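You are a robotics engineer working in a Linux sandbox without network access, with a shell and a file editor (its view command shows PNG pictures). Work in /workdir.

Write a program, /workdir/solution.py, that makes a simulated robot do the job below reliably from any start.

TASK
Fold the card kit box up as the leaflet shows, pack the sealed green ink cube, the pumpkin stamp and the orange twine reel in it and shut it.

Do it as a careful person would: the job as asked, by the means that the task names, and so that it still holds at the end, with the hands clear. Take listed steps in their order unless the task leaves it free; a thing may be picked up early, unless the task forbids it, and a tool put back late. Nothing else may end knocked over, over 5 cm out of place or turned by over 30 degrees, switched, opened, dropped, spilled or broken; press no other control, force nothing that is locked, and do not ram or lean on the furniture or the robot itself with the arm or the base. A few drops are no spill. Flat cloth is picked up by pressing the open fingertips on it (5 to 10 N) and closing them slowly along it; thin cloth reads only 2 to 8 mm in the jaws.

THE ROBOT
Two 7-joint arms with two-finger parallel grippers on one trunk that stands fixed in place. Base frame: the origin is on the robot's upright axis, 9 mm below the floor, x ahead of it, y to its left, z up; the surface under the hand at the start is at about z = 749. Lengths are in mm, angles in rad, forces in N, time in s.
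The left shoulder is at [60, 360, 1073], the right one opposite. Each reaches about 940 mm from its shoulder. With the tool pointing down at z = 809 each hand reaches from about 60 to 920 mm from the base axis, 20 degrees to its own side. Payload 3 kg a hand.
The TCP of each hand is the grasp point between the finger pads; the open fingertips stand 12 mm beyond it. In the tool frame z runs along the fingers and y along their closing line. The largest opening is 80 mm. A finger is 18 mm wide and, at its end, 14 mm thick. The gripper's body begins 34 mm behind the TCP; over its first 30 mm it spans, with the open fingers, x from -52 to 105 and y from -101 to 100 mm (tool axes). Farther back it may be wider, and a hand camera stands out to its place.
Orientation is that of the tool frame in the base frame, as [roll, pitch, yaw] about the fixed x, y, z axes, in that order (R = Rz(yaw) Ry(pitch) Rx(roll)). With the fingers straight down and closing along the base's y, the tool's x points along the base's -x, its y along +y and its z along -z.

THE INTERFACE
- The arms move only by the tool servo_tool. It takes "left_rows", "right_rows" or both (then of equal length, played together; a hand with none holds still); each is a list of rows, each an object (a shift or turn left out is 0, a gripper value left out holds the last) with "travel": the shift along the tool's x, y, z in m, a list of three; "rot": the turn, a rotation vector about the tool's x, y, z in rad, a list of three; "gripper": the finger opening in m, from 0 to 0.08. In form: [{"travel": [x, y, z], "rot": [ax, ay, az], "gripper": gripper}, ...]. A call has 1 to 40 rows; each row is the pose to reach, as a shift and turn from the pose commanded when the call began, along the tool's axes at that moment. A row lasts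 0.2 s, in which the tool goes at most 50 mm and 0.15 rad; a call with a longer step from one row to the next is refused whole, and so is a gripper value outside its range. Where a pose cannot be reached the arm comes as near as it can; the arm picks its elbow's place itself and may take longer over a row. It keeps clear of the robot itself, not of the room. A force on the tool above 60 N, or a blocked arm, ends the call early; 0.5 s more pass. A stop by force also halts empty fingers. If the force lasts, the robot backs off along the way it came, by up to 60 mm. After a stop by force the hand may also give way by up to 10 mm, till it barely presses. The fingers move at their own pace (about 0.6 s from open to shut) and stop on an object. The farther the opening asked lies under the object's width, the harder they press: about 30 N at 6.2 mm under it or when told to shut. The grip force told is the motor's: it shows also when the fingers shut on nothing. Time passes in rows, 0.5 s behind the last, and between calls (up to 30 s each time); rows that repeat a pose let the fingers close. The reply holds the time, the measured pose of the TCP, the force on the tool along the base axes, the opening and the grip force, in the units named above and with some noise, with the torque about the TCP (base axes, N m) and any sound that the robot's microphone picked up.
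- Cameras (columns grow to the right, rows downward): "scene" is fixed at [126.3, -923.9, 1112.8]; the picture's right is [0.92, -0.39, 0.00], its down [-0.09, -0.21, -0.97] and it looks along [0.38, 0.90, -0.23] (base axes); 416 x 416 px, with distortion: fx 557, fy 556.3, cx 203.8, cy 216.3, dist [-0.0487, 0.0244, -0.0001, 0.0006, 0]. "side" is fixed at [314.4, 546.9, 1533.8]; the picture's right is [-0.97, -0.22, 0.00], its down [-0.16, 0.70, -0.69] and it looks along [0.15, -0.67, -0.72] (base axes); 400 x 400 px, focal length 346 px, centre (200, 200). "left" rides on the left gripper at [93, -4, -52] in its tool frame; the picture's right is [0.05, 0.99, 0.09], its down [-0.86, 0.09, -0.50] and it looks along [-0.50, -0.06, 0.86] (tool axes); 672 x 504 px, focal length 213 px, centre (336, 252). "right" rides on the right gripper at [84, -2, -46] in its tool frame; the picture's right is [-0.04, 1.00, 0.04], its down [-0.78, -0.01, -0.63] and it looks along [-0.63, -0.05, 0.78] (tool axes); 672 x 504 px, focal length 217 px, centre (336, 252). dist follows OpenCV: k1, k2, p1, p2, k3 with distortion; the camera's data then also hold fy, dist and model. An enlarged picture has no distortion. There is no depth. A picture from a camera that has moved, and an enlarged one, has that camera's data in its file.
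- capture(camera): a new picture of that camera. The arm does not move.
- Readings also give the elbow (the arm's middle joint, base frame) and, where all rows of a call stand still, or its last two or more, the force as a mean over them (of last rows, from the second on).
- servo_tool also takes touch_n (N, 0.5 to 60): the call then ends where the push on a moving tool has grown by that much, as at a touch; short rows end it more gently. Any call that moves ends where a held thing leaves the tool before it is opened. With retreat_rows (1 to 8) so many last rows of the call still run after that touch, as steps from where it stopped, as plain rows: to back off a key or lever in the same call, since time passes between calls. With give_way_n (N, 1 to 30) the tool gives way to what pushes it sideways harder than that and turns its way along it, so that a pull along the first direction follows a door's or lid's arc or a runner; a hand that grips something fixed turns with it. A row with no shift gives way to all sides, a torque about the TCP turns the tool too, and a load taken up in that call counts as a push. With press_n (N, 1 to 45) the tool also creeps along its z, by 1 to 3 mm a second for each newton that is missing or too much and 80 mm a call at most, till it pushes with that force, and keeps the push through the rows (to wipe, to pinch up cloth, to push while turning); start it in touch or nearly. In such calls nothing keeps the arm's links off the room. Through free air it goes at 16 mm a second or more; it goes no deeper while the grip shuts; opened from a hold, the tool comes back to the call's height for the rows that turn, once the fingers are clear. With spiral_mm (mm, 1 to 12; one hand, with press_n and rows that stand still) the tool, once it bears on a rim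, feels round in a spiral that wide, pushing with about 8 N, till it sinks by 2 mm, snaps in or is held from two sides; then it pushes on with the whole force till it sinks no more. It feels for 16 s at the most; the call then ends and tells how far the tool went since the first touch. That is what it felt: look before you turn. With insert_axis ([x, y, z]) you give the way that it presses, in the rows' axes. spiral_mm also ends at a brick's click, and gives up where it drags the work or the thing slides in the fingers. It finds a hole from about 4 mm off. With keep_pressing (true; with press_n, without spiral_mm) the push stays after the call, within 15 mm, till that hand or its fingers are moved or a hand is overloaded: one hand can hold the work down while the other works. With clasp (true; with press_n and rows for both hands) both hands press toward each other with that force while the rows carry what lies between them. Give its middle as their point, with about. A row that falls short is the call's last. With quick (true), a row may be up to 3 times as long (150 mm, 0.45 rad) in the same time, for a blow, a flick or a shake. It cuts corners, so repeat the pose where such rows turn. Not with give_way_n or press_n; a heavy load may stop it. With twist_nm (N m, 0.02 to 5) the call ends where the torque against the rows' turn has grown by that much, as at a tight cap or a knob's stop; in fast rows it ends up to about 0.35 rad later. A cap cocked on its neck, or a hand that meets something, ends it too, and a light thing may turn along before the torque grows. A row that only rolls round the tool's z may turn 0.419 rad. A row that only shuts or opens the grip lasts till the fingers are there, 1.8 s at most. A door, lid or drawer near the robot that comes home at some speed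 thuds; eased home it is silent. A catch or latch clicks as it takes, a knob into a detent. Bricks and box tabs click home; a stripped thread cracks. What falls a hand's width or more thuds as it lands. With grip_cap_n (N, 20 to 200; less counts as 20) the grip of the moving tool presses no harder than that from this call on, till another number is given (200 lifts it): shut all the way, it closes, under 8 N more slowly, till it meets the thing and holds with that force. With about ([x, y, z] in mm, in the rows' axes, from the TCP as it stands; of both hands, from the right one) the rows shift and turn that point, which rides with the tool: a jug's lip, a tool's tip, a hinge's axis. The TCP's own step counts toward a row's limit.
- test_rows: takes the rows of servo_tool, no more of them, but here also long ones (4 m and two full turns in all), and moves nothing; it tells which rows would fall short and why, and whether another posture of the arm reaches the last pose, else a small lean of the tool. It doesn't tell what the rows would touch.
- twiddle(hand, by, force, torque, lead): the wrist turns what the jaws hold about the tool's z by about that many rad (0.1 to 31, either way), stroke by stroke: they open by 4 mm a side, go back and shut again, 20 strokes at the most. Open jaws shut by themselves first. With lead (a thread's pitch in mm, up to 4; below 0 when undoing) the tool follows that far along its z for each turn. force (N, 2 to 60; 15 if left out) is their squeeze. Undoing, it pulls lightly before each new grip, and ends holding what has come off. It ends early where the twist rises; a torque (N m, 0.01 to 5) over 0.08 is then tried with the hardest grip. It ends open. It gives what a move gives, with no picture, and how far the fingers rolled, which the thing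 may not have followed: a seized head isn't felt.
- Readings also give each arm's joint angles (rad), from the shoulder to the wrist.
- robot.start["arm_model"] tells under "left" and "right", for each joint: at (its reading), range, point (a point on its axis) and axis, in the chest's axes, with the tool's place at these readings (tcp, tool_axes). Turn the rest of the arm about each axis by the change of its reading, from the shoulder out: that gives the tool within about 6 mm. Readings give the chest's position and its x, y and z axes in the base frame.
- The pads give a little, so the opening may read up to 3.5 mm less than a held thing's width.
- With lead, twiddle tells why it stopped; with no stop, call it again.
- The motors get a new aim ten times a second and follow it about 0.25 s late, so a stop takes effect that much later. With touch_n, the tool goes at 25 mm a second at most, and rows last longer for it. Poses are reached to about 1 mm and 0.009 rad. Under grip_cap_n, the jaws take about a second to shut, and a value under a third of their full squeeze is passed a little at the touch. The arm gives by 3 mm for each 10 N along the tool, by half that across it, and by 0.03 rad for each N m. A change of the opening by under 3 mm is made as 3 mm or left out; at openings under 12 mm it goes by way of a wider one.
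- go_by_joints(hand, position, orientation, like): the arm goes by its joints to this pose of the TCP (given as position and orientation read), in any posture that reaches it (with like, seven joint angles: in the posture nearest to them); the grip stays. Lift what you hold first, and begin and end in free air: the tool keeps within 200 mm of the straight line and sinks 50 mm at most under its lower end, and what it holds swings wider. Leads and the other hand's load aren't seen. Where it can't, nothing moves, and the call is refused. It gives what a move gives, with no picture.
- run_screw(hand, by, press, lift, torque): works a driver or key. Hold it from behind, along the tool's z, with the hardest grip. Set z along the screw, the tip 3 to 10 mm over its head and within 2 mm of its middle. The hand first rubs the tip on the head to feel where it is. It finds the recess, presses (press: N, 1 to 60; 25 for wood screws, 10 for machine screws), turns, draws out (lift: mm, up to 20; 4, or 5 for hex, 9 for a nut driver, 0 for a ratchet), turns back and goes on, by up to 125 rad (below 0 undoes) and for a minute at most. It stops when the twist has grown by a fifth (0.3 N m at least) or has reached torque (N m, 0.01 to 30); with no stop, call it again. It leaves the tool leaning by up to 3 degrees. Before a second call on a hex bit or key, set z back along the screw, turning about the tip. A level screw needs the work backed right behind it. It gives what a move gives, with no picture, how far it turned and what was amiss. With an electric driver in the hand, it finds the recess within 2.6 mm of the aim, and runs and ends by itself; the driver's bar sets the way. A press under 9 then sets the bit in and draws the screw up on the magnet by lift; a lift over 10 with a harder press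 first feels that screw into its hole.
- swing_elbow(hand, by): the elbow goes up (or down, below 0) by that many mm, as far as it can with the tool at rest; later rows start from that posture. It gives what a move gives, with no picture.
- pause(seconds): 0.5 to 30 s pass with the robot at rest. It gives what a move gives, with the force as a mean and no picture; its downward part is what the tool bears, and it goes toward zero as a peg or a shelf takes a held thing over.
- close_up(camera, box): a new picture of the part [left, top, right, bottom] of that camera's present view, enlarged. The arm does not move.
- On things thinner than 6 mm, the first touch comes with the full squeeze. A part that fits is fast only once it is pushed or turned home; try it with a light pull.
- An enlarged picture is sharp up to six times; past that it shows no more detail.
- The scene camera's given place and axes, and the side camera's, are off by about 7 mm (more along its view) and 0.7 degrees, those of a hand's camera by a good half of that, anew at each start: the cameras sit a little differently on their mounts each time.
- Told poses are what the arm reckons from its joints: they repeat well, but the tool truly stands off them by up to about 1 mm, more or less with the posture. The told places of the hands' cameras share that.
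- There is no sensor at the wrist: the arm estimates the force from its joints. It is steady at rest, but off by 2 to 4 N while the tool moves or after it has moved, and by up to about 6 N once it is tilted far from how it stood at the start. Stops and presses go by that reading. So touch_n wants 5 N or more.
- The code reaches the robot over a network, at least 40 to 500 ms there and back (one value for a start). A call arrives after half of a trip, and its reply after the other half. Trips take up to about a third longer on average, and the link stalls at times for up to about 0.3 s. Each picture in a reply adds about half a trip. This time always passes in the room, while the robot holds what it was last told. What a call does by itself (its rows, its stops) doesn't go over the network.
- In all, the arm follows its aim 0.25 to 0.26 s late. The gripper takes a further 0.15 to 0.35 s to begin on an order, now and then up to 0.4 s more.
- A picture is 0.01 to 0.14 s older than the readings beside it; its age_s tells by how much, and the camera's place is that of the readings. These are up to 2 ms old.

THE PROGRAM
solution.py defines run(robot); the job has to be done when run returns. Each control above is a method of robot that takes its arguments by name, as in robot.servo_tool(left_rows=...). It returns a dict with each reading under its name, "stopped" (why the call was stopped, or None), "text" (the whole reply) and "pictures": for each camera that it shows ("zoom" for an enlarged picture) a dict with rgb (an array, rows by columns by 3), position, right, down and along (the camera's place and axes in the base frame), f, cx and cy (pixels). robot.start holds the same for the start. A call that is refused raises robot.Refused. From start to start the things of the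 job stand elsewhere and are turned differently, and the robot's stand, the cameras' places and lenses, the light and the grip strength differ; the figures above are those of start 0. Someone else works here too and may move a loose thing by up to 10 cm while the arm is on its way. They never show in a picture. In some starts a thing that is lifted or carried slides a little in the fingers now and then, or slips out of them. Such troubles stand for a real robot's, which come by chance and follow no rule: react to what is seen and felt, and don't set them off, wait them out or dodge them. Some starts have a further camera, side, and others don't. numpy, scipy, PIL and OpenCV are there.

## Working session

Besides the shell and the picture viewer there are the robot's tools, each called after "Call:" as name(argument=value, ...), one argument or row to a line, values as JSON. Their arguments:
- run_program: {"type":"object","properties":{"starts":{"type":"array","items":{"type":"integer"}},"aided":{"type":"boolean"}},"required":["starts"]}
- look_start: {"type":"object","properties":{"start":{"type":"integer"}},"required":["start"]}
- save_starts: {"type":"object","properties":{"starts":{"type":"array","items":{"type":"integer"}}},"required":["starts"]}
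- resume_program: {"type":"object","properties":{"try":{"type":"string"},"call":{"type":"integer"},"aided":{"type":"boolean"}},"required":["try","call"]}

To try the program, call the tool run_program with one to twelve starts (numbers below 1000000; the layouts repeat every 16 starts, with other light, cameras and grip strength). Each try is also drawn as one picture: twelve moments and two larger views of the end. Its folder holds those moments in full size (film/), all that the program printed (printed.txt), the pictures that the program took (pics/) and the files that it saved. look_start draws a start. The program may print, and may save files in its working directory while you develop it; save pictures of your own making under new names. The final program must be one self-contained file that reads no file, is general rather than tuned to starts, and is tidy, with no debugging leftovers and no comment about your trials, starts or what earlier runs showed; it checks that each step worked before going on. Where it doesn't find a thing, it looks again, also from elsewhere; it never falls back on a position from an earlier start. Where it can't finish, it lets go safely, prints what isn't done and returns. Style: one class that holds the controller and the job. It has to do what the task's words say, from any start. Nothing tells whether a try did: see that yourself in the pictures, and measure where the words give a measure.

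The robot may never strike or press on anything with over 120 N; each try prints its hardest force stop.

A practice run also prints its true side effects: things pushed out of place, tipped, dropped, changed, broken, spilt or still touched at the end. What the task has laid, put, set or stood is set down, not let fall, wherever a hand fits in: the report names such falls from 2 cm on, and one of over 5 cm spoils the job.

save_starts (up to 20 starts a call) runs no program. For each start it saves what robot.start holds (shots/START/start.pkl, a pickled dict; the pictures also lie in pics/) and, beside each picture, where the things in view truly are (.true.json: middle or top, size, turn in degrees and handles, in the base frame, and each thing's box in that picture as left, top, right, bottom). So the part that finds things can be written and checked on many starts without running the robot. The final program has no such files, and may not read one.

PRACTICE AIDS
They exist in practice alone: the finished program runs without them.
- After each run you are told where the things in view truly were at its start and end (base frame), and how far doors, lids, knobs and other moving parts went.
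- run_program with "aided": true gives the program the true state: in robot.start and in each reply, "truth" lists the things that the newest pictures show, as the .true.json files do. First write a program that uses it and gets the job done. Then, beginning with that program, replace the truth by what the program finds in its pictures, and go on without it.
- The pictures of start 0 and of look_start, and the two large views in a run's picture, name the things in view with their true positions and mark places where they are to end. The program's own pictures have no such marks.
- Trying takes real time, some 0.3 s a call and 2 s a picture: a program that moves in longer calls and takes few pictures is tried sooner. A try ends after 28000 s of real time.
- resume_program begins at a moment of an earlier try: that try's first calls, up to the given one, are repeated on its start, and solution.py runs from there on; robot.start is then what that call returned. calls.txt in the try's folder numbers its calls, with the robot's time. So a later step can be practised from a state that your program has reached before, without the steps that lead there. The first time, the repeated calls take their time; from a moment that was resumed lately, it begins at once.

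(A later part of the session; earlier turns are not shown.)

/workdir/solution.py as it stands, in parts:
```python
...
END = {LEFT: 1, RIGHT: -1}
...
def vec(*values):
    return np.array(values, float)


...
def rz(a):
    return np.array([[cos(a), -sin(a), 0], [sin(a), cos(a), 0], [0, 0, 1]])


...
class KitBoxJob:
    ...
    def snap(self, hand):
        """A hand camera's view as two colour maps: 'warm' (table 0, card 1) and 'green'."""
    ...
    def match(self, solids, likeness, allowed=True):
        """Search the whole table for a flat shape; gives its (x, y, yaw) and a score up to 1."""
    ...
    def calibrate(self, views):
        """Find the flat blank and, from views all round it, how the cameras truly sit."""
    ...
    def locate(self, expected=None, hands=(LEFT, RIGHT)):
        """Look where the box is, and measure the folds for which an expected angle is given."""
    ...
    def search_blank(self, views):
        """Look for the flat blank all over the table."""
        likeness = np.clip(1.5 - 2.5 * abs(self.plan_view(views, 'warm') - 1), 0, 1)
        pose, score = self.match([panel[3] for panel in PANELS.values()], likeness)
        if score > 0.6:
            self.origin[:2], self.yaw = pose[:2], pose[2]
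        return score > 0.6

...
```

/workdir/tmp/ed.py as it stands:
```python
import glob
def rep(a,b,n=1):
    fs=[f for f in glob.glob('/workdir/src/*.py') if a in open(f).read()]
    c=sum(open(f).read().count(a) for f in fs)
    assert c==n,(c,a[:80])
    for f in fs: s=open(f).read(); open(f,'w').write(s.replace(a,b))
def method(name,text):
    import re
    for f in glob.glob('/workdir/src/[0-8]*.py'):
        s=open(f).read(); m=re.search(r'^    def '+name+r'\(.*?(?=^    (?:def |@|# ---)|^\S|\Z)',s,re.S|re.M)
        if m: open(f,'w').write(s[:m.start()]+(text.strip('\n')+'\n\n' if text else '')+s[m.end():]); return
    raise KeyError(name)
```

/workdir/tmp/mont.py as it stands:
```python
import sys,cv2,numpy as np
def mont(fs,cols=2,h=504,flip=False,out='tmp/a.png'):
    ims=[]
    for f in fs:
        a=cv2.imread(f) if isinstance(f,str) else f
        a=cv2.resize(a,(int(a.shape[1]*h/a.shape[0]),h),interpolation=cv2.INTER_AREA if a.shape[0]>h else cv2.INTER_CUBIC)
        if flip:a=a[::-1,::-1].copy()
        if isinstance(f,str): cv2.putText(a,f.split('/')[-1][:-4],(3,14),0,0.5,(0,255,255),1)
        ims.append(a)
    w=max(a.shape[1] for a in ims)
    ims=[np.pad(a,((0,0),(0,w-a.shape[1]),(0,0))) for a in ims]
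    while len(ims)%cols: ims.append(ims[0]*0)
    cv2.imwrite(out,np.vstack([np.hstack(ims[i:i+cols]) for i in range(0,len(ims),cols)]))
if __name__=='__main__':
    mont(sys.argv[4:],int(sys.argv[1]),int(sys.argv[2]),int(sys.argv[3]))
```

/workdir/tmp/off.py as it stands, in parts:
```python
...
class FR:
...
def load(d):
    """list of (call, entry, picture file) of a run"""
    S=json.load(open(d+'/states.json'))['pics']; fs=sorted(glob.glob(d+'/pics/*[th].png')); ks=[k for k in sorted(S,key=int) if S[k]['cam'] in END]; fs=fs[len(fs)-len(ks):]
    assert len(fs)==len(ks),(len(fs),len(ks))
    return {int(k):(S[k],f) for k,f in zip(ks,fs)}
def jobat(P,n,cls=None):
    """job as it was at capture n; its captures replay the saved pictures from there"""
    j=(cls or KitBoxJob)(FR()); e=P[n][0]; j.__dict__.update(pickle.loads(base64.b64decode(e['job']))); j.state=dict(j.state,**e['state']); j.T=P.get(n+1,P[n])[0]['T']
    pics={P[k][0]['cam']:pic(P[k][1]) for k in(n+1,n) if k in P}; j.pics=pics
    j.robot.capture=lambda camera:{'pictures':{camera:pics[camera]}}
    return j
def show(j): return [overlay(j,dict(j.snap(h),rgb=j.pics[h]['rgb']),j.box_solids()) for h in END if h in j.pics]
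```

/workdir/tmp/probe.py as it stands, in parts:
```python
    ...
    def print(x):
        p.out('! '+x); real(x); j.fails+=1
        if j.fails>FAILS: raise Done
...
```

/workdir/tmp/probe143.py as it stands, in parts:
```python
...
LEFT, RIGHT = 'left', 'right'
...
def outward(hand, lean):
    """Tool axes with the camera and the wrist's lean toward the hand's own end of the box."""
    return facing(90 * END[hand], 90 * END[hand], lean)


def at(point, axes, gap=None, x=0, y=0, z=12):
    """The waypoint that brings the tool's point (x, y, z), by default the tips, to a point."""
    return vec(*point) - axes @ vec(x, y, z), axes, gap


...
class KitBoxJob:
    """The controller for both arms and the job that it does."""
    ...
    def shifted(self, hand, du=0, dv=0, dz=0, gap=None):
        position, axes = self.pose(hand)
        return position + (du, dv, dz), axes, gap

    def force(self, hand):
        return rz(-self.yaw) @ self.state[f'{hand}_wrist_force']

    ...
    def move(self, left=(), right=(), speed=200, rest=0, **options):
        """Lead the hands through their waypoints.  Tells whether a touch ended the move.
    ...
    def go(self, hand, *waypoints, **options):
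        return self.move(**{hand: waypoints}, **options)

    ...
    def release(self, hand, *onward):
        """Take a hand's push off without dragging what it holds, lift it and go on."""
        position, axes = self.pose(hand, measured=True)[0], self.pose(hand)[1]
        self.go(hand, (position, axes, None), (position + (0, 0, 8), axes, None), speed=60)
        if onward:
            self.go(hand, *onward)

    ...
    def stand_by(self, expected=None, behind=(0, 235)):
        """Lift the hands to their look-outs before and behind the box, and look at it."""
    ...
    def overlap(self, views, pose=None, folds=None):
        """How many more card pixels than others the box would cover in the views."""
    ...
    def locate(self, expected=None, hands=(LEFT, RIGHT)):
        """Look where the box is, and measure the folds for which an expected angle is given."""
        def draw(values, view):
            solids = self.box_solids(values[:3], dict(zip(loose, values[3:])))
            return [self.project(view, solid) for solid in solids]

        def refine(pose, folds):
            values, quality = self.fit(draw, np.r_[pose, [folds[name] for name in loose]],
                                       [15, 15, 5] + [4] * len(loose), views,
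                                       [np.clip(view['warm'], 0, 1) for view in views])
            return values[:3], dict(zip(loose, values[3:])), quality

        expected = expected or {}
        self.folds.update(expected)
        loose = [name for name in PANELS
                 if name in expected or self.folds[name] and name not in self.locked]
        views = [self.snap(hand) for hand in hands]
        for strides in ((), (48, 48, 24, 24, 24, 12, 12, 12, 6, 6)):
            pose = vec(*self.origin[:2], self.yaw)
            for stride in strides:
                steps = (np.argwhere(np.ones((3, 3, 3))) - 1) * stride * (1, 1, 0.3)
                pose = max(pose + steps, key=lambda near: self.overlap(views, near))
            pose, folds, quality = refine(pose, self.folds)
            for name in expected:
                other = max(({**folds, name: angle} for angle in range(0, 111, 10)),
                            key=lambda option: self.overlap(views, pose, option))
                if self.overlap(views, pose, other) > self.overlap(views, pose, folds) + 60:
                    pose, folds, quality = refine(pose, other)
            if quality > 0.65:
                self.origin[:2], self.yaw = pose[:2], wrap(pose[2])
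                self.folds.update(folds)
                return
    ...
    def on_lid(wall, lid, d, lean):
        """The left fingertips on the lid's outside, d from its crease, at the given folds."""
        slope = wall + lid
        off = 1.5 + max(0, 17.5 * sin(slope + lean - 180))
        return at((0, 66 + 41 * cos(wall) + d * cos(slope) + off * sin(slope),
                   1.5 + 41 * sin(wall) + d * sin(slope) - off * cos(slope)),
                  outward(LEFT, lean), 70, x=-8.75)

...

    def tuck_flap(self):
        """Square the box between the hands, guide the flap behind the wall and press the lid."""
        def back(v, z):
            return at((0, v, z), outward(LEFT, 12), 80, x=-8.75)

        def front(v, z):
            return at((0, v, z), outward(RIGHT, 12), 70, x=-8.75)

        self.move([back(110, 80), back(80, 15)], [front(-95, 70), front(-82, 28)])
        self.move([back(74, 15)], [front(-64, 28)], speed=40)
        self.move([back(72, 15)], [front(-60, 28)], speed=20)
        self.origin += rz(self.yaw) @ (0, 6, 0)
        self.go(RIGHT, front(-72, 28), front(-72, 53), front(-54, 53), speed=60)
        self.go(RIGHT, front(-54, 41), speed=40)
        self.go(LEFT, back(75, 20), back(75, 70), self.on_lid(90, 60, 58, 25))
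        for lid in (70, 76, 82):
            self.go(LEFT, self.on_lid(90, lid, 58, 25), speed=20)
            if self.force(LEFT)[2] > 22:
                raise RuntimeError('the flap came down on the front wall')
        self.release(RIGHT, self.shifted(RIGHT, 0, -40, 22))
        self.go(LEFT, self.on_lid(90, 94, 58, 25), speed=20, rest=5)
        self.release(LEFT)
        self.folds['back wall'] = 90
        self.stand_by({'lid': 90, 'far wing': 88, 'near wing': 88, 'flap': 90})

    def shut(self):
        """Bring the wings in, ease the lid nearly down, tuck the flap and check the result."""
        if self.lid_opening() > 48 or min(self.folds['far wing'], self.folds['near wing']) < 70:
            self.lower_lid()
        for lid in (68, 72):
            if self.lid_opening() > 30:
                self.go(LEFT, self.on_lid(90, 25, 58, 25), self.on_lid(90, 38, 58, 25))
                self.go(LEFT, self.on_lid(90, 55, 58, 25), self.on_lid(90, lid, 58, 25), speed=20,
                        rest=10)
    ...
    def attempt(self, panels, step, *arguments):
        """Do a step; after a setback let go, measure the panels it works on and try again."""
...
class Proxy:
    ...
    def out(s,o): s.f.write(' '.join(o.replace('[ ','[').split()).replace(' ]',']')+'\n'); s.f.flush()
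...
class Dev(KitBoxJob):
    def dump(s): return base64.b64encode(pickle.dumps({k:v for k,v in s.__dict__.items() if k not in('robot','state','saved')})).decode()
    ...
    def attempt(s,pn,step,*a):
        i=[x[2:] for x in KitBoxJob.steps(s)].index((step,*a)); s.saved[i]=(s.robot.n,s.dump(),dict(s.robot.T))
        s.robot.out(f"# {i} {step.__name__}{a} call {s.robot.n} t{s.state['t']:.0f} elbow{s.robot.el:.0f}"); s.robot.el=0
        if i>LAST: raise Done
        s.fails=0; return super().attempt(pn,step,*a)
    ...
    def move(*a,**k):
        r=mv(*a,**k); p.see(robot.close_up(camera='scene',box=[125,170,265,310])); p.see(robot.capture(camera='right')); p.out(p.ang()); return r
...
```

```bash
cd /workdir && cmp solution.py tmp/final_090.py; cat > tmp/t40.py <<'E'
from off import *
P=load('/workdir/runs/095_start143'); D='/workdir/runs/090_start143/pics/'
REL={}
for n in (2,3):
    e,f=P[n]; h=e['cam']; p=pic(f); R=Rotation.from_euler('xyz',e['state'][h+'_orientation']).as_matrix()
    REL[h]=R.T@(p['position']-e['state'][h+'_position']),R.T@np.c_[p['right'],p['down'],p['along']]
def setpics(j,*names):
    pics={n.split('_')[1]:pic(D+n+'.png') for n in names}; j.pics=pics; j.state=dict(j.state)
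    for h in END:
        if h in pics:
            p=pics[h]; R=np.c_[p['right'],p['down'],p['along']]@REL[h][1].T
            j.state[h+'_position']=p['position']-R@REL[h][0]; j.state[h+'_orientation']=Rotation.from_matrix(R).as_euler('xyz')
        else: j.state[h+'_position']=[400,400*END[h],1100]
        j.state[h+'_finger_gap']=80
    j.robot.capture=lambda camera:{'pictures':{camera:pics[camera]}}
class J(KitBoxJob):
    def fit(s,*a,**k): r=super().fit(*a,**k); s.qs.append(round(r[1],2)); return r
def mk():
    j=J(FR()); j.qs=[]; j.origin=vec(494,188,745.8); j.yaw=-109
    def vs(*g):
        o=[]
        for n in g: setpics(j,*n.split()); o+=[j.snap(h) for h in j.pics]
        return o
    j.calibrate(vs('003_left 004_right','008_left','010_left','013_left'))
    v=vs('085_left','087_left','089_left','092_right','094_right','096_right'); j.search_blank(v); q=j.calibrate(v)
    print(q,j.origin,j.yaw,j.mount)
    d=pickle.loads(base64.b64decode(json.load(open('/workdir/runs/077_start31/states.json'))['steps']['13'][1]))
    j.folds,j.locked=d['folds'],d['locked']; return j
K=('back wall','lid','far wing','near wing','flap')
def loc(j,exp,tag):
    j.qs=[]; t=time.time()
    try: j.locate(exp); r='ok'
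    except RuntimeError: r='FAIL'
    print(tag,r,[float(q) for q in j.qs],j.origin[:2].round(),round(j.yaw),[round(j.folds[k]) for k in K],f'{time.time()-t:.1f}s')
if __name__=='__main__':
    j=mk(); pickle.dump({k:getattr(j,k) for k in('mount','white','blind')},open('/workdir/tmp/cal143.pkl','wb')); ims=[]
    j.origin[:2],j.yaw=(523,127),0
    setpics(j,'527_left','528_right'); loc(j,None,527)
    j.folds['back wall']=88; j.yaw=-2
    setpics(j,'552_left','553_right'); loc(j,{'lid':68,'far wing':88,'near wing':88},552)
    j.origin+=rz(j.yaw)@(0,6,0)
    ex=lambda:{k:j.folds[k] for k in K[:4]}
    setpics(j,'565_left','566_right'); loc(j,ex(),565); ims+=show(j)
    j.origin[:2],j.yaw=(525,130),0
    setpics(j,'574_left','575_right'); loc(j,None,574)
    setpics(j,'580_left','581_right'); loc(j,ex(),580); ims+=show(j)
    k=jobat(P,18,J); k.mount,k.white,k.blind=j.mount,j.white,j.blind; loc(k,None,'shut'); ims+=show(k)
    mont(ims,2,400,out='/workdir/tmp/a.png')
E
cd tmp && python3 t40.py
```

```text
0.9959862385321101 [520.46 195.36 745.8 ] -0.6086147699202806 {'left': array([ 0.38,  2.84, -7.47,  0.01,  0.5 , -0.06]), 'right': array([ 0.27,  5.61,  2.66, -0.57,  0.01, -0.27])}
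527 ok [0.99] [524. 128.] -1 [44, 20, 56, 51, 77] 0.2s
552 ok [0.99] [524. 126.] -13 [87, 72, 90, 89, 77] 0.2s
565 ok [0.11, 0.14, 0.46, 0.83, 0.93] [501.  24.] -13 [31, 27, 97, 94, 73] 1.4s
574 ok [0.89] [524. 131.] 0 [40, 30, 96, 94, 73] 0.2s
580 ok [0.84, 0.94, 0.99] [524. 130.] 0 [39, 33, 58, 61, 73] 0.5s
shut ok [0.99] [525. 130.] -13 [87, 90, 88, 88, 90] 0.2s
```

View /workdir/tmp/a.png

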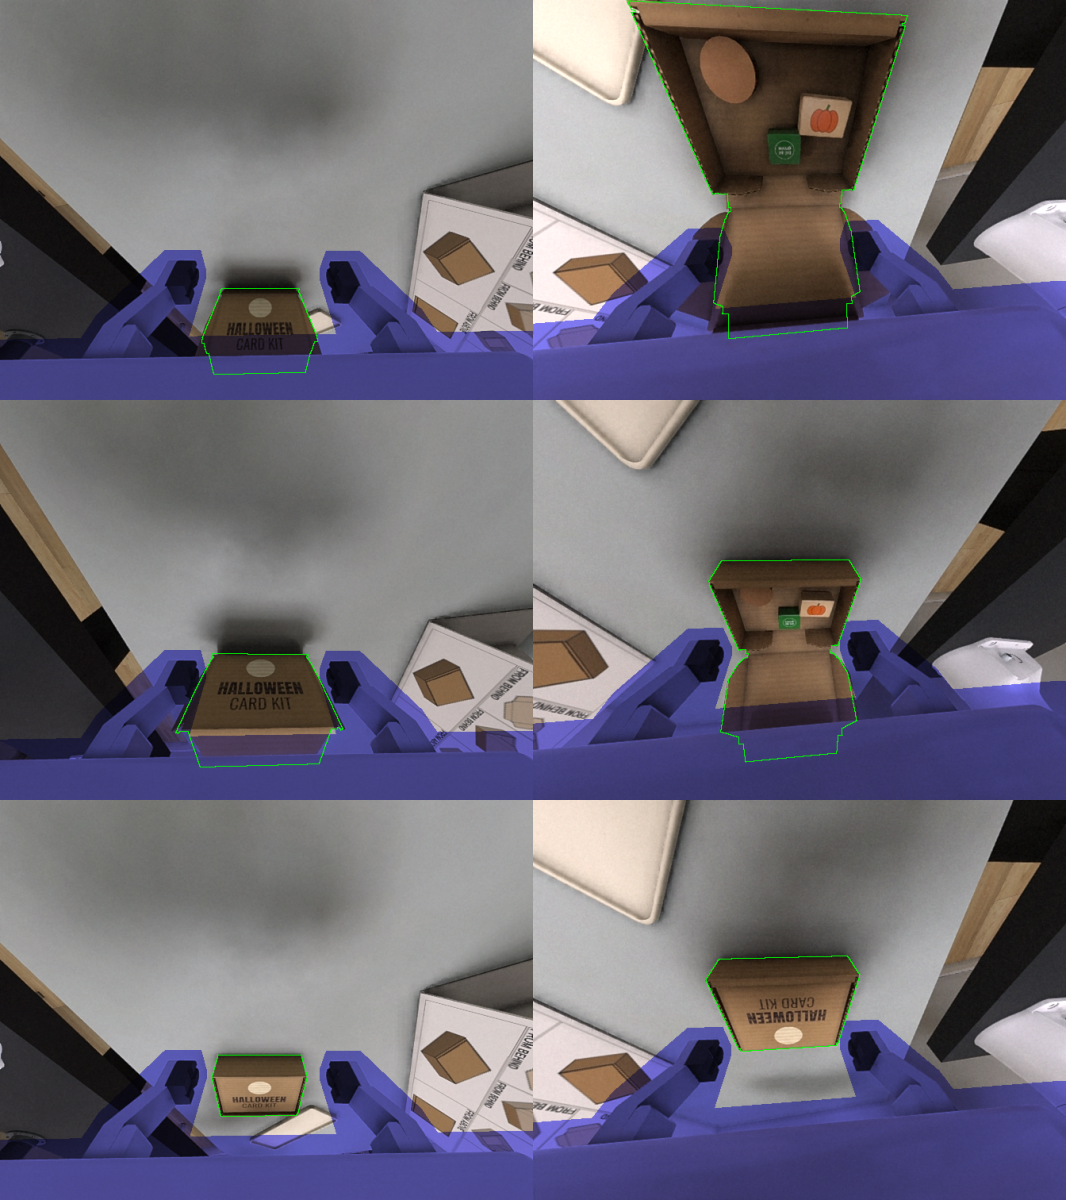

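```bash
cd /workdir/tmp && nproc && cat > t41.py <<'E'
from t40 import *
from multiprocessing import Pool
cv2.setNumThreads(1)
j=mk(); F=dict(j.folds)
def one(a):
    j.folds=dict(F,**dict(zip(K,(*a,95,95,75)))); j.origin[:2],j.yaw=(525,130),0
    setpics(j,'580_left','581_right'); j.qs=[]
    try: j.locate({k:j.folds[k] for k in K[:4]}); return f"{j.folds[K[0]]:3.0f}/{j.folds[K[1]]:3.0f}/{j.qs[-1]:.2f}"
    except RuntimeError: return f'  FAIL  {j.qs[-1]:.2f}'
def chain(s):
    r=np.random.default_rng(s); j.folds=dict(F,**dict(zip(K,vec(87,70,90,89,77)+r.normal(0,3,5)))); j.origin[:2],j.yaw=vec(525.3,132)+r.normal(0,1,2),-12.8; o=''
    for n,e in (('565_left 566_right',1),('574_left 575_right',0),('580_left 581_right',1)):
        setpics(j,*n.split()); j.qs=[]
        try: j.locate({k:j.folds[k] for k in K[:4]} if e else None); o+=f"{j.origin[:2].round()}{[round(j.folds[k]) for k in K]}{j.qs[-1]:.2f} "
        except RuntimeError: o+=f'FAIL{j.qs[-1]:.2f} '
        j.origin[:2],j.yaw=(525,130),0
    return o
with Pool(4) as p:
    for bw in range(0,101,20): print(bw,*p.map(one,[(bw,l) for l in range(0,101,20)]),sep=' | ')
    print(*p.map(chain,range(12)),sep='\n')
E
OMP_NUM_THREADS=1 python3 t41.py
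```

```text
2
0.9959862385321101 [520.46 195.36 745.8 ] -0.6086147699202806 {'left': array([ 0.38,  2.84, -7.47,  0.01,  0.5 , -0.06]), 'right': array([ 0.27,  5.61,  2.66, -0.57,  0.01, -0.27])}
0 |  52/  5/1.00 |  54/ 27/0.85 |  39/ 46/0.86 |  39/ 47/0.87 |  39/ 73/0.92 |  39/ 78/0.94
20 |  52/  6/1.00 |  39/ 33/0.99 |  39/ 47/0.86 |  39/ 46/0.86 |  39/ 36/0.99 |  39/ 35/0.99
40 |  54/ 26/0.86 |  39/ 33/0.99 |  39/ 46/0.86 |  39/ 45/0.85 |  39/ 35/0.99 |  39/ 34/0.99
60 |  52/  6/1.00 |  49/ 27/0.93 |  39/ 47/0.85 |  39/ 45/0.85 |  39/ 35/0.99 |  39/ 33/0.98
80 |  52/  6/0.99 |  47/ 20/1.00 |  39/ 34/0.99 |  39/ 45/0.87 |  39/ 35/0.99 |  39/ 33/0.99
100 |  53/  4/0.99 |  53/ 28/0.85 |  39/ 46/0.86 |  39/ 46/0.86 |  39/ 48/0.84 |  39/ 35/0.99
[501.  24.][31, 27, 98, 95, 72]0.92 [524. 131.][40, 29, 98, 95, 72]0.89 [524. 130.][39, 33, 58, 61, 72]0.98 
FAIL0.58 FAIL0.45 [524. 130.][39, 47, 87, 83, 80]0.79 
[501.  24.][34, 23, 94, 85, 79]0.94 [524. 131.][41, 29, 92, 85, 79]0.88 [524. 130.][39, 33, 58, 61, 79]0.99 
[501.  24.][35, 22, 97, 91, 79]0.95 [524. 131.][41, 29, 97, 91, 79]0.89 [524. 130.][39, 33, 58, 60, 79]0.99 
[501.  24.][33, 24, 102, 96, 72]0.93 [524. 131.][40, 29, 102, 96, 72]0.88 [524. 130.][39, 33, 58, 61, 72]0.99 
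FAIL0.33 FAIL0.51 [524. 130.][39, 44, 71, 70, 81]0.88 
[501.  24.][2, 73, 82, 89, 80]0.65 FAIL0.59 FAIL0.59 
[501.  24.][31, 27, 96, 93, 73]0.92 [524. 131.][40, 30, 96, 92, 73]0.89 [524. 130.][39, 33, 58, 61, 73]0.99 
FAIL0.14 FAIL0.58 [524. 130.][39, 46, 76, 85, 70]0.81 
[501.  24.][34, 24, 93, 95, 76]0.94 [524. 131.][40, 29, 91, 95, 76]0.88 [524. 130.][39, 33, 58, 61, 76]0.99 
FAIL0.10 FAIL0.50 [524. 130.][39, 45, 72, 70, 76]0.85 
FAIL0.59 FAIL0.45 [523. 130.][39, 39, 61, 80, 76]0.95 
```

```bash
cd /workdir/tmp && cp -r ../src src_090 && cat > e.py <<'E'
from ed import *
rep('''        """Look where the box is, and measure the folds for which an expected angle is given."""
''','''        """Look where the box is, and measure the folds for which an expected angle is given.

        If nothing fits, search farther round, and at last take those folds to be half open.
        """
''')
rep('''        for strides in ((), (48, 48, 24, 24, 24, 12, 12, 12, 6, 6)):
            pose = vec(*self.origin[:2], self.yaw)
            for stride in strides:
                steps = (np.argwhere(np.ones((3, 3, 3))) - 1) * stride * (1, 1, 0.3)
                pose = max(pose + steps, key=lambda near: self.overlap(views, near))
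            pose, folds, quality = refine(pose, self.folds)
''','''        wide = 48, 48, 24, 24, 24, 12, 12, 12, 6, 6
        for strides, guess in (((), {}), (wide, {}), (wide, dict.fromkeys(expected, 35))):
            pose, folds = vec(*self.origin[:2], self.yaw), {**self.folds, **guess}
            for stride in strides:
                steps = (np.argwhere(np.ones((3, 3, 3))) - 1) * stride * (1, 1, 0.3)
                pose = max(pose + steps, key=lambda near: self.overlap(views, near, folds))
            pose, folds, quality = refine(pose, folds)
''')
method('tuck_flap','''
    def tuck_flap(self):
        """Square the box between the hands, guide the flap behind the wall and press the lid.

        The right hand leans well out, its palm clear of the flap, till the left one holds the lid.
        """
        def back(v, z):
            return at((0, v, z), outward(LEFT, 12), 80, x=-8.75)

        def front(v, z, lean=24):
            return at((0, v, z), outward(RIGHT, lean), 70, x=5.5)

        self.move([back(110, 80), back(80, 15)], [front(-108, 70), front(-95, 31)])
        self.move([back(74, 15)], [front(-77, 31)], speed=40)
        self.move([back(72, 15)], [front(-74, 31)], speed=20)
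        self.origin += rz(self.yaw) @ (0, 6, 0)
        self.go(RIGHT, front(-86, 31), front(-86, 50), front(-68, 50), speed=60)
        self.go(RIGHT, front(-68, 38), speed=40)
        self.go(LEFT, back(75, 20), back(75, 70), self.on_lid(90, 56, 58, 25))
        self.go(LEFT, self.on_lid(90, 67, 58, 25), speed=20)
        self.go(RIGHT, *(front(-68, 38, lean) for lean in (20, 16, 12)))
        for lid in (70, 76, 82):
            self.go(LEFT, self.on_lid(90, lid, 58, 25), speed=20)
            if self.force(LEFT)[2] > 22:
                self.go(LEFT, self.on_lid(90, 60, 58, 25), speed=20)
                self.go(RIGHT, front(-68, 50), front(-108, 60), speed=60)
                raise RuntimeError('the flap does not slide in behind the front wall')
        self.release(RIGHT, self.shifted(RIGHT, 0, -40, 22))
        self.go(LEFT, self.on_lid(90, 94, 58, 25), speed=20, rest=5)
        self.release(LEFT)
        self.folds['back wall'] = 90
        self.stand_by({'lid': 90, 'far wing': 88, 'near wing': 88, 'flap': 90})
''')
E
python3 e.py && OMP_NUM_THREADS=1 python3 t41.py | tail -12
cd /workdir && python3 - <<'E'
import pickle
m=pickle.load(open('tmp/cal143.pkl','rb'))['mount']
open('tmp/body143.py','w').write(f"self.mount={{LEFT:vec(*{m['left'].round(2).tolist()}),RIGHT:vec(*{m['right'].round(2).tolist()})}}\nself.attempt(*KitBoxJob.steps(self)[13][1:])\n")
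E
python3 tmp/probe.py tmp/body143.py 077_start31
```

```text
[501.  24.][31, 27, 98, 95, 72]0.92 [524. 131.][40, 29, 98, 95, 72]0.89 [524. 130.][39, 33, 58, 61, 72]0.98 
[501.  24.][42, 30, 46, 47, 80]0.97 [524. 131.][46, 25, 54, 48, 80]0.99 [524. 131.][46, 22, 55, 49, 80]1.00 
[501.  24.][34, 23, 94, 85, 79]0.94 [524. 131.][41, 29, 92, 85, 79]0.88 [524. 130.][39, 33, 58, 61, 79]0.99 
[501.  24.][35, 22, 97, 91, 79]0.95 [524. 131.][41, 29, 97, 91, 79]0.89 [524. 130.][39, 33, 58, 60, 79]0.99 
[501.  24.][33, 24, 102, 96, 72]0.93 [524. 131.][40, 29, 102, 96, 72]0.88 [524. 130.][39, 33, 58, 61, 72]0.99 
[501.  24.][42, 29, 46, 47, 80]0.96 [524. 131.][45, 25, 53, 48, 80]0.99 [524. 131.][46, 22, 54, 49, 81]1.00 
[501.  24.][2, 73, 82, 89, 80]0.65 FAIL0.59 [523. 130.][39, 27, 40, 35, 79]0.95 
[501.  24.][31, 27, 96, 93, 73]0.92 [524. 131.][40, 30, 96, 92, 73]0.89 [524. 130.][39, 33, 58, 61, 73]0.99 
[501.  24.][42, 30, 46, 47, 70]0.97 [524. 131.][45, 25, 53, 48, 70]0.99 [524. 131.][45, 23, 54, 49, 70]1.00 
[501.  24.][34, 24, 93, 95, 76]0.94 [524. 131.][40, 29, 91, 95, 76]0.88 [524. 130.][39, 33, 58, 61, 76]0.99 
[501.  24.][42, 29, 47, 47, 76]0.96 [524. 131.][46, 25, 54, 47, 76]0.99 [524. 131.][45, 22, 55, 48, 77]1.00 
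[501.  24.][42, 30, 45, 47, 76]0.95 [524. 131.][45, 25, 53, 47, 76]0.99 [524. 131.][45, 23, 54, 48, 76]1.00 
dry 525,130: 810 s, 438 calls; lay_out:859 noik 0 left; roll_inner_wall:1029 hands 3 ; release:335 hands 1 ; fold_lid_rims:1175 hands 3 ; raise_lid:1202 elbow -591 ; lower_lid:1459 arms -6 j6-j7
resume 077_start31 call 419
```

Call:
resume_program(
  try="090_start143",
  call=505,
  aided=true,
)

```text
start 143: the program ran to its end; ended at 856 s after 21 calls; force stops 0; side effects: none; picture: runs/096_start143/film.png
truly, at the start (base frame, mm): card kit box middle [494.0, 188.0, 747.0], turned -109.0 degrees; sealed green ink cube middle [606.0, -89.0, 760.0], turned -26.0 degrees; card kit box inside top [496.0, 188.0, 749.0], turned -109.0 degrees; pumpkin stamp middle [545.0, -109.0, 762.0], turned 109.0 degrees; orange twine reel middle [487.0, -180.0, 763.0], turned 60.0 degrees; kit goods tray middle [559.0, -119.0, 752.0], turned -51.0 degrees; card kit box left side middle [526.0, 280.0, 747.0], turned to 0.0 degrees (shut 90.0, open 0.0); card kit box left back ear middle [607.0, 252.0, 747.0], turned to 0.0 degrees (shut 90.0, open 0.0); card kit box left front ear middle [441.0, 309.0, 747.0], turned to -0.0 degrees (shut 90.0, open 0.0); card kit box left lid wing middle [685.0, 215.0, 747.0], turned to 0.0 degrees (shut 90.0, open 0.0); card kit box right back ear middle [544.0, 69.0, 747.0], turned to 0.0 degrees (shut 90.0, open 0.0); card kit box right lid wing middle [628.0, 50.0, 747.0], turned to 0.0 degrees (shut 90.0, open 0.0); card kit box back wall middle [576.0, 160.0, 747.0], turned to -0.0 degrees (shut 90.0, open 0.0); card kit box front wall middle [411.0, 217.0, 747.0], turned to -0.0 degrees (shut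 90.0, open 0.0); card kit box right side middle [462.0, 96.0, 747.0], turned to 0.0 degrees (shut 90.0, open 0.0); card kit box wall top middle [389.0, 224.0, 747.0], turned to -0.0 degrees (shut 90.0, open 0.0)
truly, at the end (base frame, mm): card kit box middle [525.0, 131.0, 747.0], turned -13.0 degrees; pumpkin stamp middle [486.0, 132.0, 761.0], turned 163.0 degrees; card kit box wall top middle [511.0, 69.0, 789.0], turned to 79.8 degrees (shut 90.0, open 0.0); card kit box lid flap middle [513.0, 77.0, 770.0], turned to 91.5 degrees (shut 90.0, open 0.0); card kit box inner wall middle [512.0, 73.0, 769.0], turned to 99.0 degrees (shut 90.0, open 0.0); card kit box front wall middle [510.0, 66.0, 768.0], turned to 89.4 degrees (shut 90.0, open 0.0); card kit box lid middle [526.0, 136.0, 787.0], turned to 90.2 degrees (shut 90.0, open 0.0); card kit box right side middle [600.0, 114.0, 768.0], turned to 89.0 degrees (shut 90.0, open 0.0); card kit box left side middle [450.0, 149.0, 768.0], turned to 89.0 degrees (shut 90.0, open 0.0); card kit box back wall middle [540.0, 196.0, 768.0], turned to 90.6 degrees (shut 90.0, open 0.0); kit goods tray middle [559.0, -119.0, 752.0], turned -51.0 degrees; kit box leaflet middle [924.0, 91.0, 878.0], turned -81.0 degrees; green release board middle [676.0, -114.0, 545.0], turned -85.0 degrees
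truly, parts that move: card kit box left side turns from 90 (shut) to 0 (open) degrees: 0 at the start, 0 to 89 on the way, 89 at the end; card kit box left back ear turns from 90 (shut) to 0 (open) degrees: 0 at the start, 0 to 90.1 on the way, 90 at the end; card kit box left front ear turns from 90 (shut) to 0 (open) degrees: -0 at the start, -0 to -0 on the way, -0 at the end; card kit box left lid wing turns from 90 (shut) to 0 (open) degrees: 0 at the start, 0 to 87.1 on the way, 87.1 at the end; card kit box right back ear turns from 90 (shut) to 0 (open) degrees: 0 at the start, 0 to 90.1 on the way, 90 at the end; card kit box right lid wing turns from 90 (shut) to 0 (open) degrees: 0 at the start, 0 to 87.1 on the way, 87.1 at the end; card kit box back wall turns from 90 (shut) to 0 (open) degrees: -0 at the start, -0 to 90.7 on the way, 90.6 at the end; card kit box front wall turns from 90 (shut) to 0 (open) degrees: -0 at the start, -0 to 89.9 on the way, 89.4 at the end
```

```bash
cd /workdir && cp tmp/final_090.py solution.py; cat > tmp/k <<'E'
#!/bin/bash
sed -E 's/ (cube|stamp|reel|tray|leaflet)\[[^]]*\]//g; s/ g[0-9.]+ w-?[0-9.]+//g' /workdir/runs/$1*/log.txt
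E
chmod +x tmp/k; tmp/k 096
```

```text
[524.2 127. 745.8] -13.0 | Rs=88 Ls=88 Rbe=90 Lbe=90 fw=89 wt=80 iw=99 bw=91 lid=65 Rw=86 Lw=86 fl=82 box[524 126 747 -13 0]
# 13 shut() call 3 t834 elbow0
4 tuck_flap:1496 l[-0.3 92. 24.8] F[2 -1 0] r[-0.7 -94.5 44.2] F[0 1 0] |
5 tuck_flap:1497 l[0.1 86.2 24.7] F[1 1 1] r[-0.1 -76.6 44.9] F[-1 0 -2] | box[525 132 747 -13 0]
6 tuck_flap:1498 l[-0.1 85.3 24.7] F[1 4 1] r[-0.5 -74.6 43.9] F[0 -4 -2] | lid=61 box[526 133 749 -13 1]
7 tuck_flap:1500 r[-1. -67.2 63.1] F[-1 0 -1] | lid=54 box[526 132 747 -13 0]
8 tuck_flap:1501 r[-0.3 -67.2 56.4] F[-2 -2 11] |
9 tuck_flap:1502 l[0.5 33. 84.] F[-1 1 1] H11 |
10 tuck_flap:1503 l[0.2 28.6 77.] F[-3 4 7] H11 | lid=62
11 tuck_flap:1504 r[-0.3 -64.5 56.4] F[-1 -3 10] | fl=97
12 tuck_flap:1506 l[0.4 27.4 75.1] F[-2 3 7] H10 | lid=65 fl=100
13 tuck_flap:1506 l[0.4 25.9 71.1] F[-2 3 7] H10 | lid=71 fl=108
14 tuck_flap:1506 l[0.3 24.4 66.2] F[-1 3 6] H10 | lid=78 fl=112
15 release:335 r[-0.7 -64.8 63.7] F[1 -2 -4] |
16 release:337 r[ -0.4 -105.2 72.8] F[0 1 -1] | fl=96
17 tuck_flap:1512 l[0.2 22. 58.5] F[0 1 9] | lid=90 fl=92
18 release:335 l[-0.2 22.8 66.6] F[-1 -1 0] |
19 stand_by:348 l[ 0.6 235.2 161.8] F[0 0 0] r[ 0.4 -76.6 132.6] F[-1 1 -2] |
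~ locate q1.00 err[-0.1 0.3 0.1]
```

```bash
cd /workdir && python3 - <<'E'
import glob,re
for f in sorted(glob.glob('runs/0[0-8]*/log.txt')):
    L=open(f).read().split('\n'); st={}; out=[]; on=False; last=None
    for l in L:
        if '|' in l:
            for k,v in re.findall(r'\b(bw|lid|fl)=(-?\d+)',l.split('|')[1]): st[k]=int(v)
        if l.startswith('# 13'): on=True
        m=re.match(r'\d+ (\w+):',l)
        if m and m[1] in('shut','lower_lid','tuck_flap'): last=m[1][0]
        if on and l.startswith('~ locate') and len(st)==3 and 'stand_by' in prev:
            out.append(f"{last}:{st['bw']}/{180-st['bw']-st['lid']}/{st['fl']} "+(re.search(r'err\[[^\]]*\]',l) or [''])[0])
        if m: prev=l
    if out: print(f.split('/')[1],'  '.join(out[:5]))
E
grep -l "def back(v, z)" runs/*/solution.py | head -1
```

```text
071_start18 t:91/1/92 err[0.2 -0.6 0.2]
072_start19 t:89/1/99 err[-0.9 0.4 -0.2]
072_start21 t:89/1/97 err[-0.5 -0.3 0.2]
074_start26 l:49/108/93 err[0.9 -1.3 0.4]
077_start25 t:88/1/92 err[0.2 0.4 0.1]
077_start27 t:91/0/92 err[-0.2 -1.3 -0.4]
077_start28 t:89/0/92 err[1. -0.3 -0.4]
077_start29 t:89/0/92 err[-0.9 -0.4 0.3]
077_start30 t:91/0/92 err[0.5 -1.8 0.3]
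077_start31 t:88/1/92 err[0.2 -0.8 0.]
085_start99 s:90/24/91 err[1.4 -0.9 0.8]  t:91/-1/91 err[1.1 -0.9 1.]
runs/068_start16/solution.py
```

```bash
cd /workdir && python3 - <<'E'
import glob,re
for f in sorted(glob.glob('runs/0[0-8]*/log.txt')):
    L=open(f).read().split('\n'); st={}; out=[]; last=None; prev=''
    for l in L:
        if '|' in l:
            for k,v in re.findall(r'\b(bw|lid|fl)=(-?\d+)',l.split('|')[1]): st[k]=int(v)
        m=re.match(r'\d+ (\w+):',l)
        if m and m[1] in('shut','lower_lid','tuck_flap'): last=m[1][0]
        if last and l.startswith('~ locate') and 'bw' in st and 'lid' in st and ('stand_by' in prev or 'travel' in prev):
            out.append(f"{last}:{st['bw']}/{180-st['bw']-st['lid']}/{st.get('fl')} "+(re.search(r'err\[[^\]]*\]',l) or [''])[0])
        if m: prev=l
    if out: print(f.split('/')[1],'  '.join(out[:5]))
E
ls runs | sed -n '/^06[0-8]/p' | tr '\n' ' '; for r in $(ls -d runs/06[4-7]*); do echo $r; grep -E " (shut|tuck_flap):|^!" $r/log.txt | tail -12 | sed -E 's/ (cube|stamp|reel|tray|leaflet)\[[^]]*\]//g; s/ g[0-9.]+ w-?[0-9.]+//g' | cut -c1-150; done 2>/dev/null | tail -50
```

```text
071_start18 l:91/23/92 err[-0.4 -0.3 0.]  t:91/1/92 err[0.2 -0.6 0.2]
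072_start19 l:91/24/99 err[-1.4 0.3 -0.4]  t:89/1/99 err[-0.9 0.4 -0.2]
072_start21 l:90/25/97 err[-0.8 -0.8 0.1]  t:89/1/97 err[-0.5 -0.3 0.2]
074_start26 l:49/108/93 err[0.6 -0.9 0.6]  l:49/108/93 err[0.9 -1.3 0.4]  l:85/40/93 err[0.6 -1.2 -0.]
077_start25 l:91/23/92 err[-0.8 0.9 0.4]  t:88/1/92 err[0.2 0.4 0.1]
077_start27 l:91/23/92 err[-0.4 -0.4 0.1]  t:91/0/92 err[-0.2 -1.3 -0.4]
077_start28 l:91/23/92 err[-0.3 -0. -0.4]  t:89/0/92 err[1. -0.3 -0.4]
077_start29 l:91/24/92 err[-0.7 -0.3 0.1]  t:89/0/92 err[-0.9 -0.4 0.3]
077_start30 l:91/23/75 err[0.2 -1.3 -0.1]  t:91/0/92 err[0.5 -1.8 0.3]
077_start31 l:91/24/78 err[-0.5 -0.6 -0.1]  t:88/1/92 err[0.2 -0.8 0.]
085_start99 l:86/41/91 err[0.7 -0.2 0.8]  s:90/24/91 err[1.4 -0.9 0.8]  t:91/-1/91 err[1.1 -0.9 1.]
060_start1 061_start1 062_start1 063_start1 064_start1 065_start1 066_start1 067_start16 067_start18 067_start19 067_start20 067_start21 067_start22 067_start24 067_start25 067_start27 067_start28 067_start29 067_start30 068_start16 068_start18 068_start19 068_start21 runs/064_start1
runs/065_start1
runs/066_start1
runs/067_start16
runs/067_start18
runs/067_start19
runs/067_start20
runs/067_start21
runs/067_start22
runs/067_start24
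runs/067_start25
runs/067_start27
runs/067_start28
runs/067_start29
runs/067_start30
```

```bash
cd /workdir/tmp && cat > e.py <<'E'
from ed import *
method('tuck_flap','''
    def tuck_flap(self):
        """Press the lid shut while the right fingers, on the front wall, guide the flap in.

        The right hand leans well out, its palm clear of the flap, till the left one holds the lid.
        """
        def lid(angle):
            return self.on_lid(90, angle, 58, 25)

        def front(v, z, lean=24):
            return at((0, v, z), outward(RIGHT, lean), 70, x=5.5)

        self.move([lid(25), lid(48)], [front(-96, 70), front(-88, 50)])
        self.go(LEFT, lid(63), speed=20)
        self.go(RIGHT, front(-67, 50), front(-67, 38), speed=40)
        self.go(LEFT, lid(67), speed=20)
        self.go(RIGHT, *(front(-67, 38, lean) for lean in (20, 16, 12)))
        for angle in (70, 76, 82):
            self.go(LEFT, lid(angle), speed=20)
            if self.force(LEFT)[2] > 22:
                self.go(LEFT, lid(63), speed=20)
                self.go(RIGHT, front(-67, 50), front(-108, 60), speed=60)
                raise RuntimeError('the flap does not slide in behind the front wall')
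        self.release(RIGHT, self.shifted(RIGHT, 0, -40, 22))
        self.go(LEFT, lid(94), speed=20, rest=5)
        self.release(LEFT)
        self.folds['back wall'] = 90
        self.stand_by({'lid': 90, 'far wing': 88, 'near wing': 88, 'flap': 90})
''')
E
python3 e.py; cd ..; python3 tmp/probe.py tmp/body143.py 077_start31
```

```text
dry 525,130: 807 s, 435 calls; lay_out:859 noik 0 left; roll_inner_wall:1029 hands 3 ; release:335 hands 1 ; fold_lid_rims:1175 hands 3 ; raise_lid:1202 elbow -591 ; lower_lid:1459 arms -6 j6-j7
resume 077_start31 call 419
```

Call:
resume_program(
  try="090_start143",
  call=505,
  aided=true,
)

```text
start 143: the program ran to its end; ended at 853 s after 18 calls; force stops 0; side effects: none; picture: runs/097_start143/film.png
truly, at the start (base frame, mm): card kit box middle [494.0, 188.0, 747.0], turned -109.0 degrees; sealed green ink cube middle [606.0, -89.0, 760.0], turned -26.0 degrees; card kit box inside top [496.0, 188.0, 749.0], turned -109.0 degrees; pumpkin stamp middle [545.0, -109.0, 762.0], turned 109.0 degrees; orange twine reel middle [487.0, -180.0, 763.0], turned 60.0 degrees; kit goods tray middle [559.0, -119.0, 752.0], turned -51.0 degrees; card kit box left side middle [526.0, 280.0, 747.0], turned to 0.0 degrees (shut 90.0, open 0.0); card kit box left back ear middle [607.0, 252.0, 747.0], turned to 0.0 degrees (shut 90.0, open 0.0); card kit box left front ear middle [441.0, 309.0, 747.0], turned to -0.0 degrees (shut 90.0, open 0.0); card kit box left lid wing middle [685.0, 215.0, 747.0], turned to 0.0 degrees (shut 90.0, open 0.0); card kit box right back ear middle [544.0, 69.0, 747.0], turned to 0.0 degrees (shut 90.0, open 0.0); card kit box right lid wing middle [628.0, 50.0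, 747.0], turned to 0.0 degrees (shut 90.0, open 0.0); card kit box back wall middle [576.0, 160.0, 747.0], turned to -0.0 degrees (shut 90.0, open 0.0); card kit box front wall middle [411.0, 217.0, 747.0], turned to -0.0 degrees (shut 90.0, open 0.0); card kit box right side middle [462.0, 96.0, 747.0], turned to 0.0 degrees (shut 90.0, open 0.0); card kit box wall top middle [389.0, 224.0, 747.0], turned to -0.0 degrees (shut 90.0, open 0.0)
truly, at the end (base frame, mm): card kit box middle [524.0, 129.0, 747.0], turned -13.0 degrees; pumpkin stamp middle [485.0, 130.0, 761.0], turned 163.0 degrees; card kit box wall top middle [510.0, 67.0, 789.0], turned to 79.8 degrees (shut 90.0, open 0.0); card kit box lid flap middle [512.0, 74.0, 771.0], turned to 91.5 degrees (shut 90.0, open 0.0); card kit box inner wall middle [511.0, 71.0, 769.0], turned to 99.1 degrees (shut 90.0, open 0.0); card kit box front wall middle [510.0, 64.0, 768.0], turned to 89.4 degrees (shut 90.0, open 0.0); card kit box lid middle [525.0, 133.0, 788.0], turned to 90.1 degrees (shut 90.0, open 0.0); card kit box left side middle [449.0, 146.0, 768.0], turned to 89.0 degrees (shut 90.0, open 0.0); card kit box right side middle [599.0, 112.0, 768.0], turned to 89.0 degrees (shut 90.0, open 0.0); card kit box back wall middle [539.0, 194.0, 768.0], turned to 90.6 degrees (shut 90.0, open 0.0); kit goods tray middle [559.0, -119.0, 752.0], turned -51.0 degrees; green release board middle [676.0, -114.0, 545.0], turned -85.0 degrees; kit box leaflet middle [924.0, 91.0, 878.0], turned -81.0 degrees
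truly, parts that move: card kit box left side turns from 90 (shut) to 0 (open) degrees: 0 at the start, 0 to 89 on the way, 89 at the end; card kit box left back ear turns from 90 (shut) to 0 (open) degrees: 0 at the start, 0 to 90.1 on the way, 90 at the end; card kit box left front ear turns from 90 (shut) to 0 (open) degrees: -0 at the start, -0 to -0 on the way, -0 at the end; card kit box left lid wing turns from 90 (shut) to 0 (open) degrees: 0 at the start, 0 to 87.1 on the way, 87.1 at the end; card kit box right back ear turns from 90 (shut) to 0 (open) degrees: 0 at the start, 0 to 90.1 on the way, 90 at the end; card kit box right lid wing turns from 90 (shut) to 0 (open) degrees: 0 at the start, 0 to 87.1 on the way, 87.1 at the end; card kit box back wall turns from 90 (shut) to 0 (open) degrees: -0 at the start, -0 to 90.7 on the way, 90.6 at the end; card kit box front wall turns from 90 (shut) to 0 (open) degrees: -0 at the start, -0 to 89.8 on the way, 89.4 at the end
```

```bash
cd /workdir && tmp/k 097; ./mk fails=4 from=077_start30:13
```

```text
[524.2 127. 745.8] -13.0 | Rs=88 Ls=88 Rbe=90 Lbe=90 fw=89 wt=80 iw=99 bw=91 lid=65 Rw=86 Lw=86 fl=82 box[524 126 747 -13 0]
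# 13 shut() call 3 t834 elbow0
4 tuck_flap:1496 l[-0.1 38.3 89.5] F[0 -1 0] r[-0.5 -87.7 63.1] F[1 1 1] |
5 tuck_flap:1497 l[0. 30. 77.] F[0 1 2] |
6 tuck_flap:1498 r[-0.8 -66.7 55.1] F[0 -1 8] | lid=64 box[525 131 747 -13 0]
7 tuck_flap:1499 l[-0.2 28.7 75.6] F[-2 3 5] H8 | lid=65
8 tuck_flap:1500 r[-0.6 -63.6 55.7] F[-1 -4 9] | fl=92
9 tuck_flap:1502 l[-0.1 28.5 74.8] F[-3 5 7] H10 | fl=94
10 tuck_flap:1502 l[-0.2 26.6 69.8] F[-1 3 6] H10 | lid=74 fl=101
11 tuck_flap:1502 l[-0.2 25.2 65.5] F[-1 2 7] H10 | lid=80
12 release:335 r[-0.3 -64. 63.9] F[-1 -1 -2] |
13 release:337 r[ -0.3 -104.1 73.] F[-1 2 -1] | fl=96
14 tuck_flap:1508 l[0.1 22.5 58.1] F[-1 2 8] | lid=90 fl=92 box[524 129 747 -13 0]
15 release:335 l[-0.3 23. 65.8] F[-1 0 0] |
16 stand_by:348 l[-0. 235.6 161.8] F[-1 -2 1] r[-0.5 -75.5 132.1] F[0 -1 -3] |
~ locate q1.00 err[0.1 -0.1 0.5]
dry 525,130: 807 s, 435 calls; lay_out:859 noik 0 left; roll_inner_wall:1029 hands 3 ; release:335 hands 1 ; fold_lid_rims:1175 hands 3 ; raise_lid:1202 elbow -591 ; lower_lid:1459 arms -6 j6-j7
resume 077_start30 call 396
```

```bash
cd /workdir/tmp && cat > e.py <<'E'
from ed import *
rep('''        self.go(LEFT, lid(63), speed=20)
        self.go(RIGHT, front(-67, 50), front(-67, 38), speed=40)
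        self.go(LEFT, lid(67), speed=20)
        self.go(RIGHT, *(front(-67, 38, lean) for lean in (20, 16, 12)))
        for angle in (70, 76, 82):
''','''        self.go(LEFT, lid(70), speed=20)
        self.go(RIGHT, front(-66, 50), front(-66, 38), speed=40)
        self.go(RIGHT, *(front(-66, 38, lean) for lean in (20, 16, 12)))
        for angle in (76, 82):
''')
rep('''                self.go(LEFT, lid(63), speed=20)
                self.go(RIGHT, front(-67, 50), front''','''                self.go(LEFT, lid(66), speed=20)
                self.go(RIGHT, front(-66, 50), front''')
rep('''        The right hand leans well out, its palm clear of the flap, till the left one holds the lid.
''','''        The left hand bears on the lid first, so that neither the lid nor the box gives way.
''')
E
python3 e.py; cd ..; python3 tmp/probe.py tmp/body143.py 077_start31
```

```text
dry 525,130: 805 s, 433 calls; lay_out:859 noik 0 left; roll_inner_wall:1029 hands 3 ; release:335 hands 1 ; fold_lid_rims:1175 hands 3 ; raise_lid:1202 elbow -591 ; lower_lid:1459 arms -6 j6-j7
resume 077_start31 call 419
```

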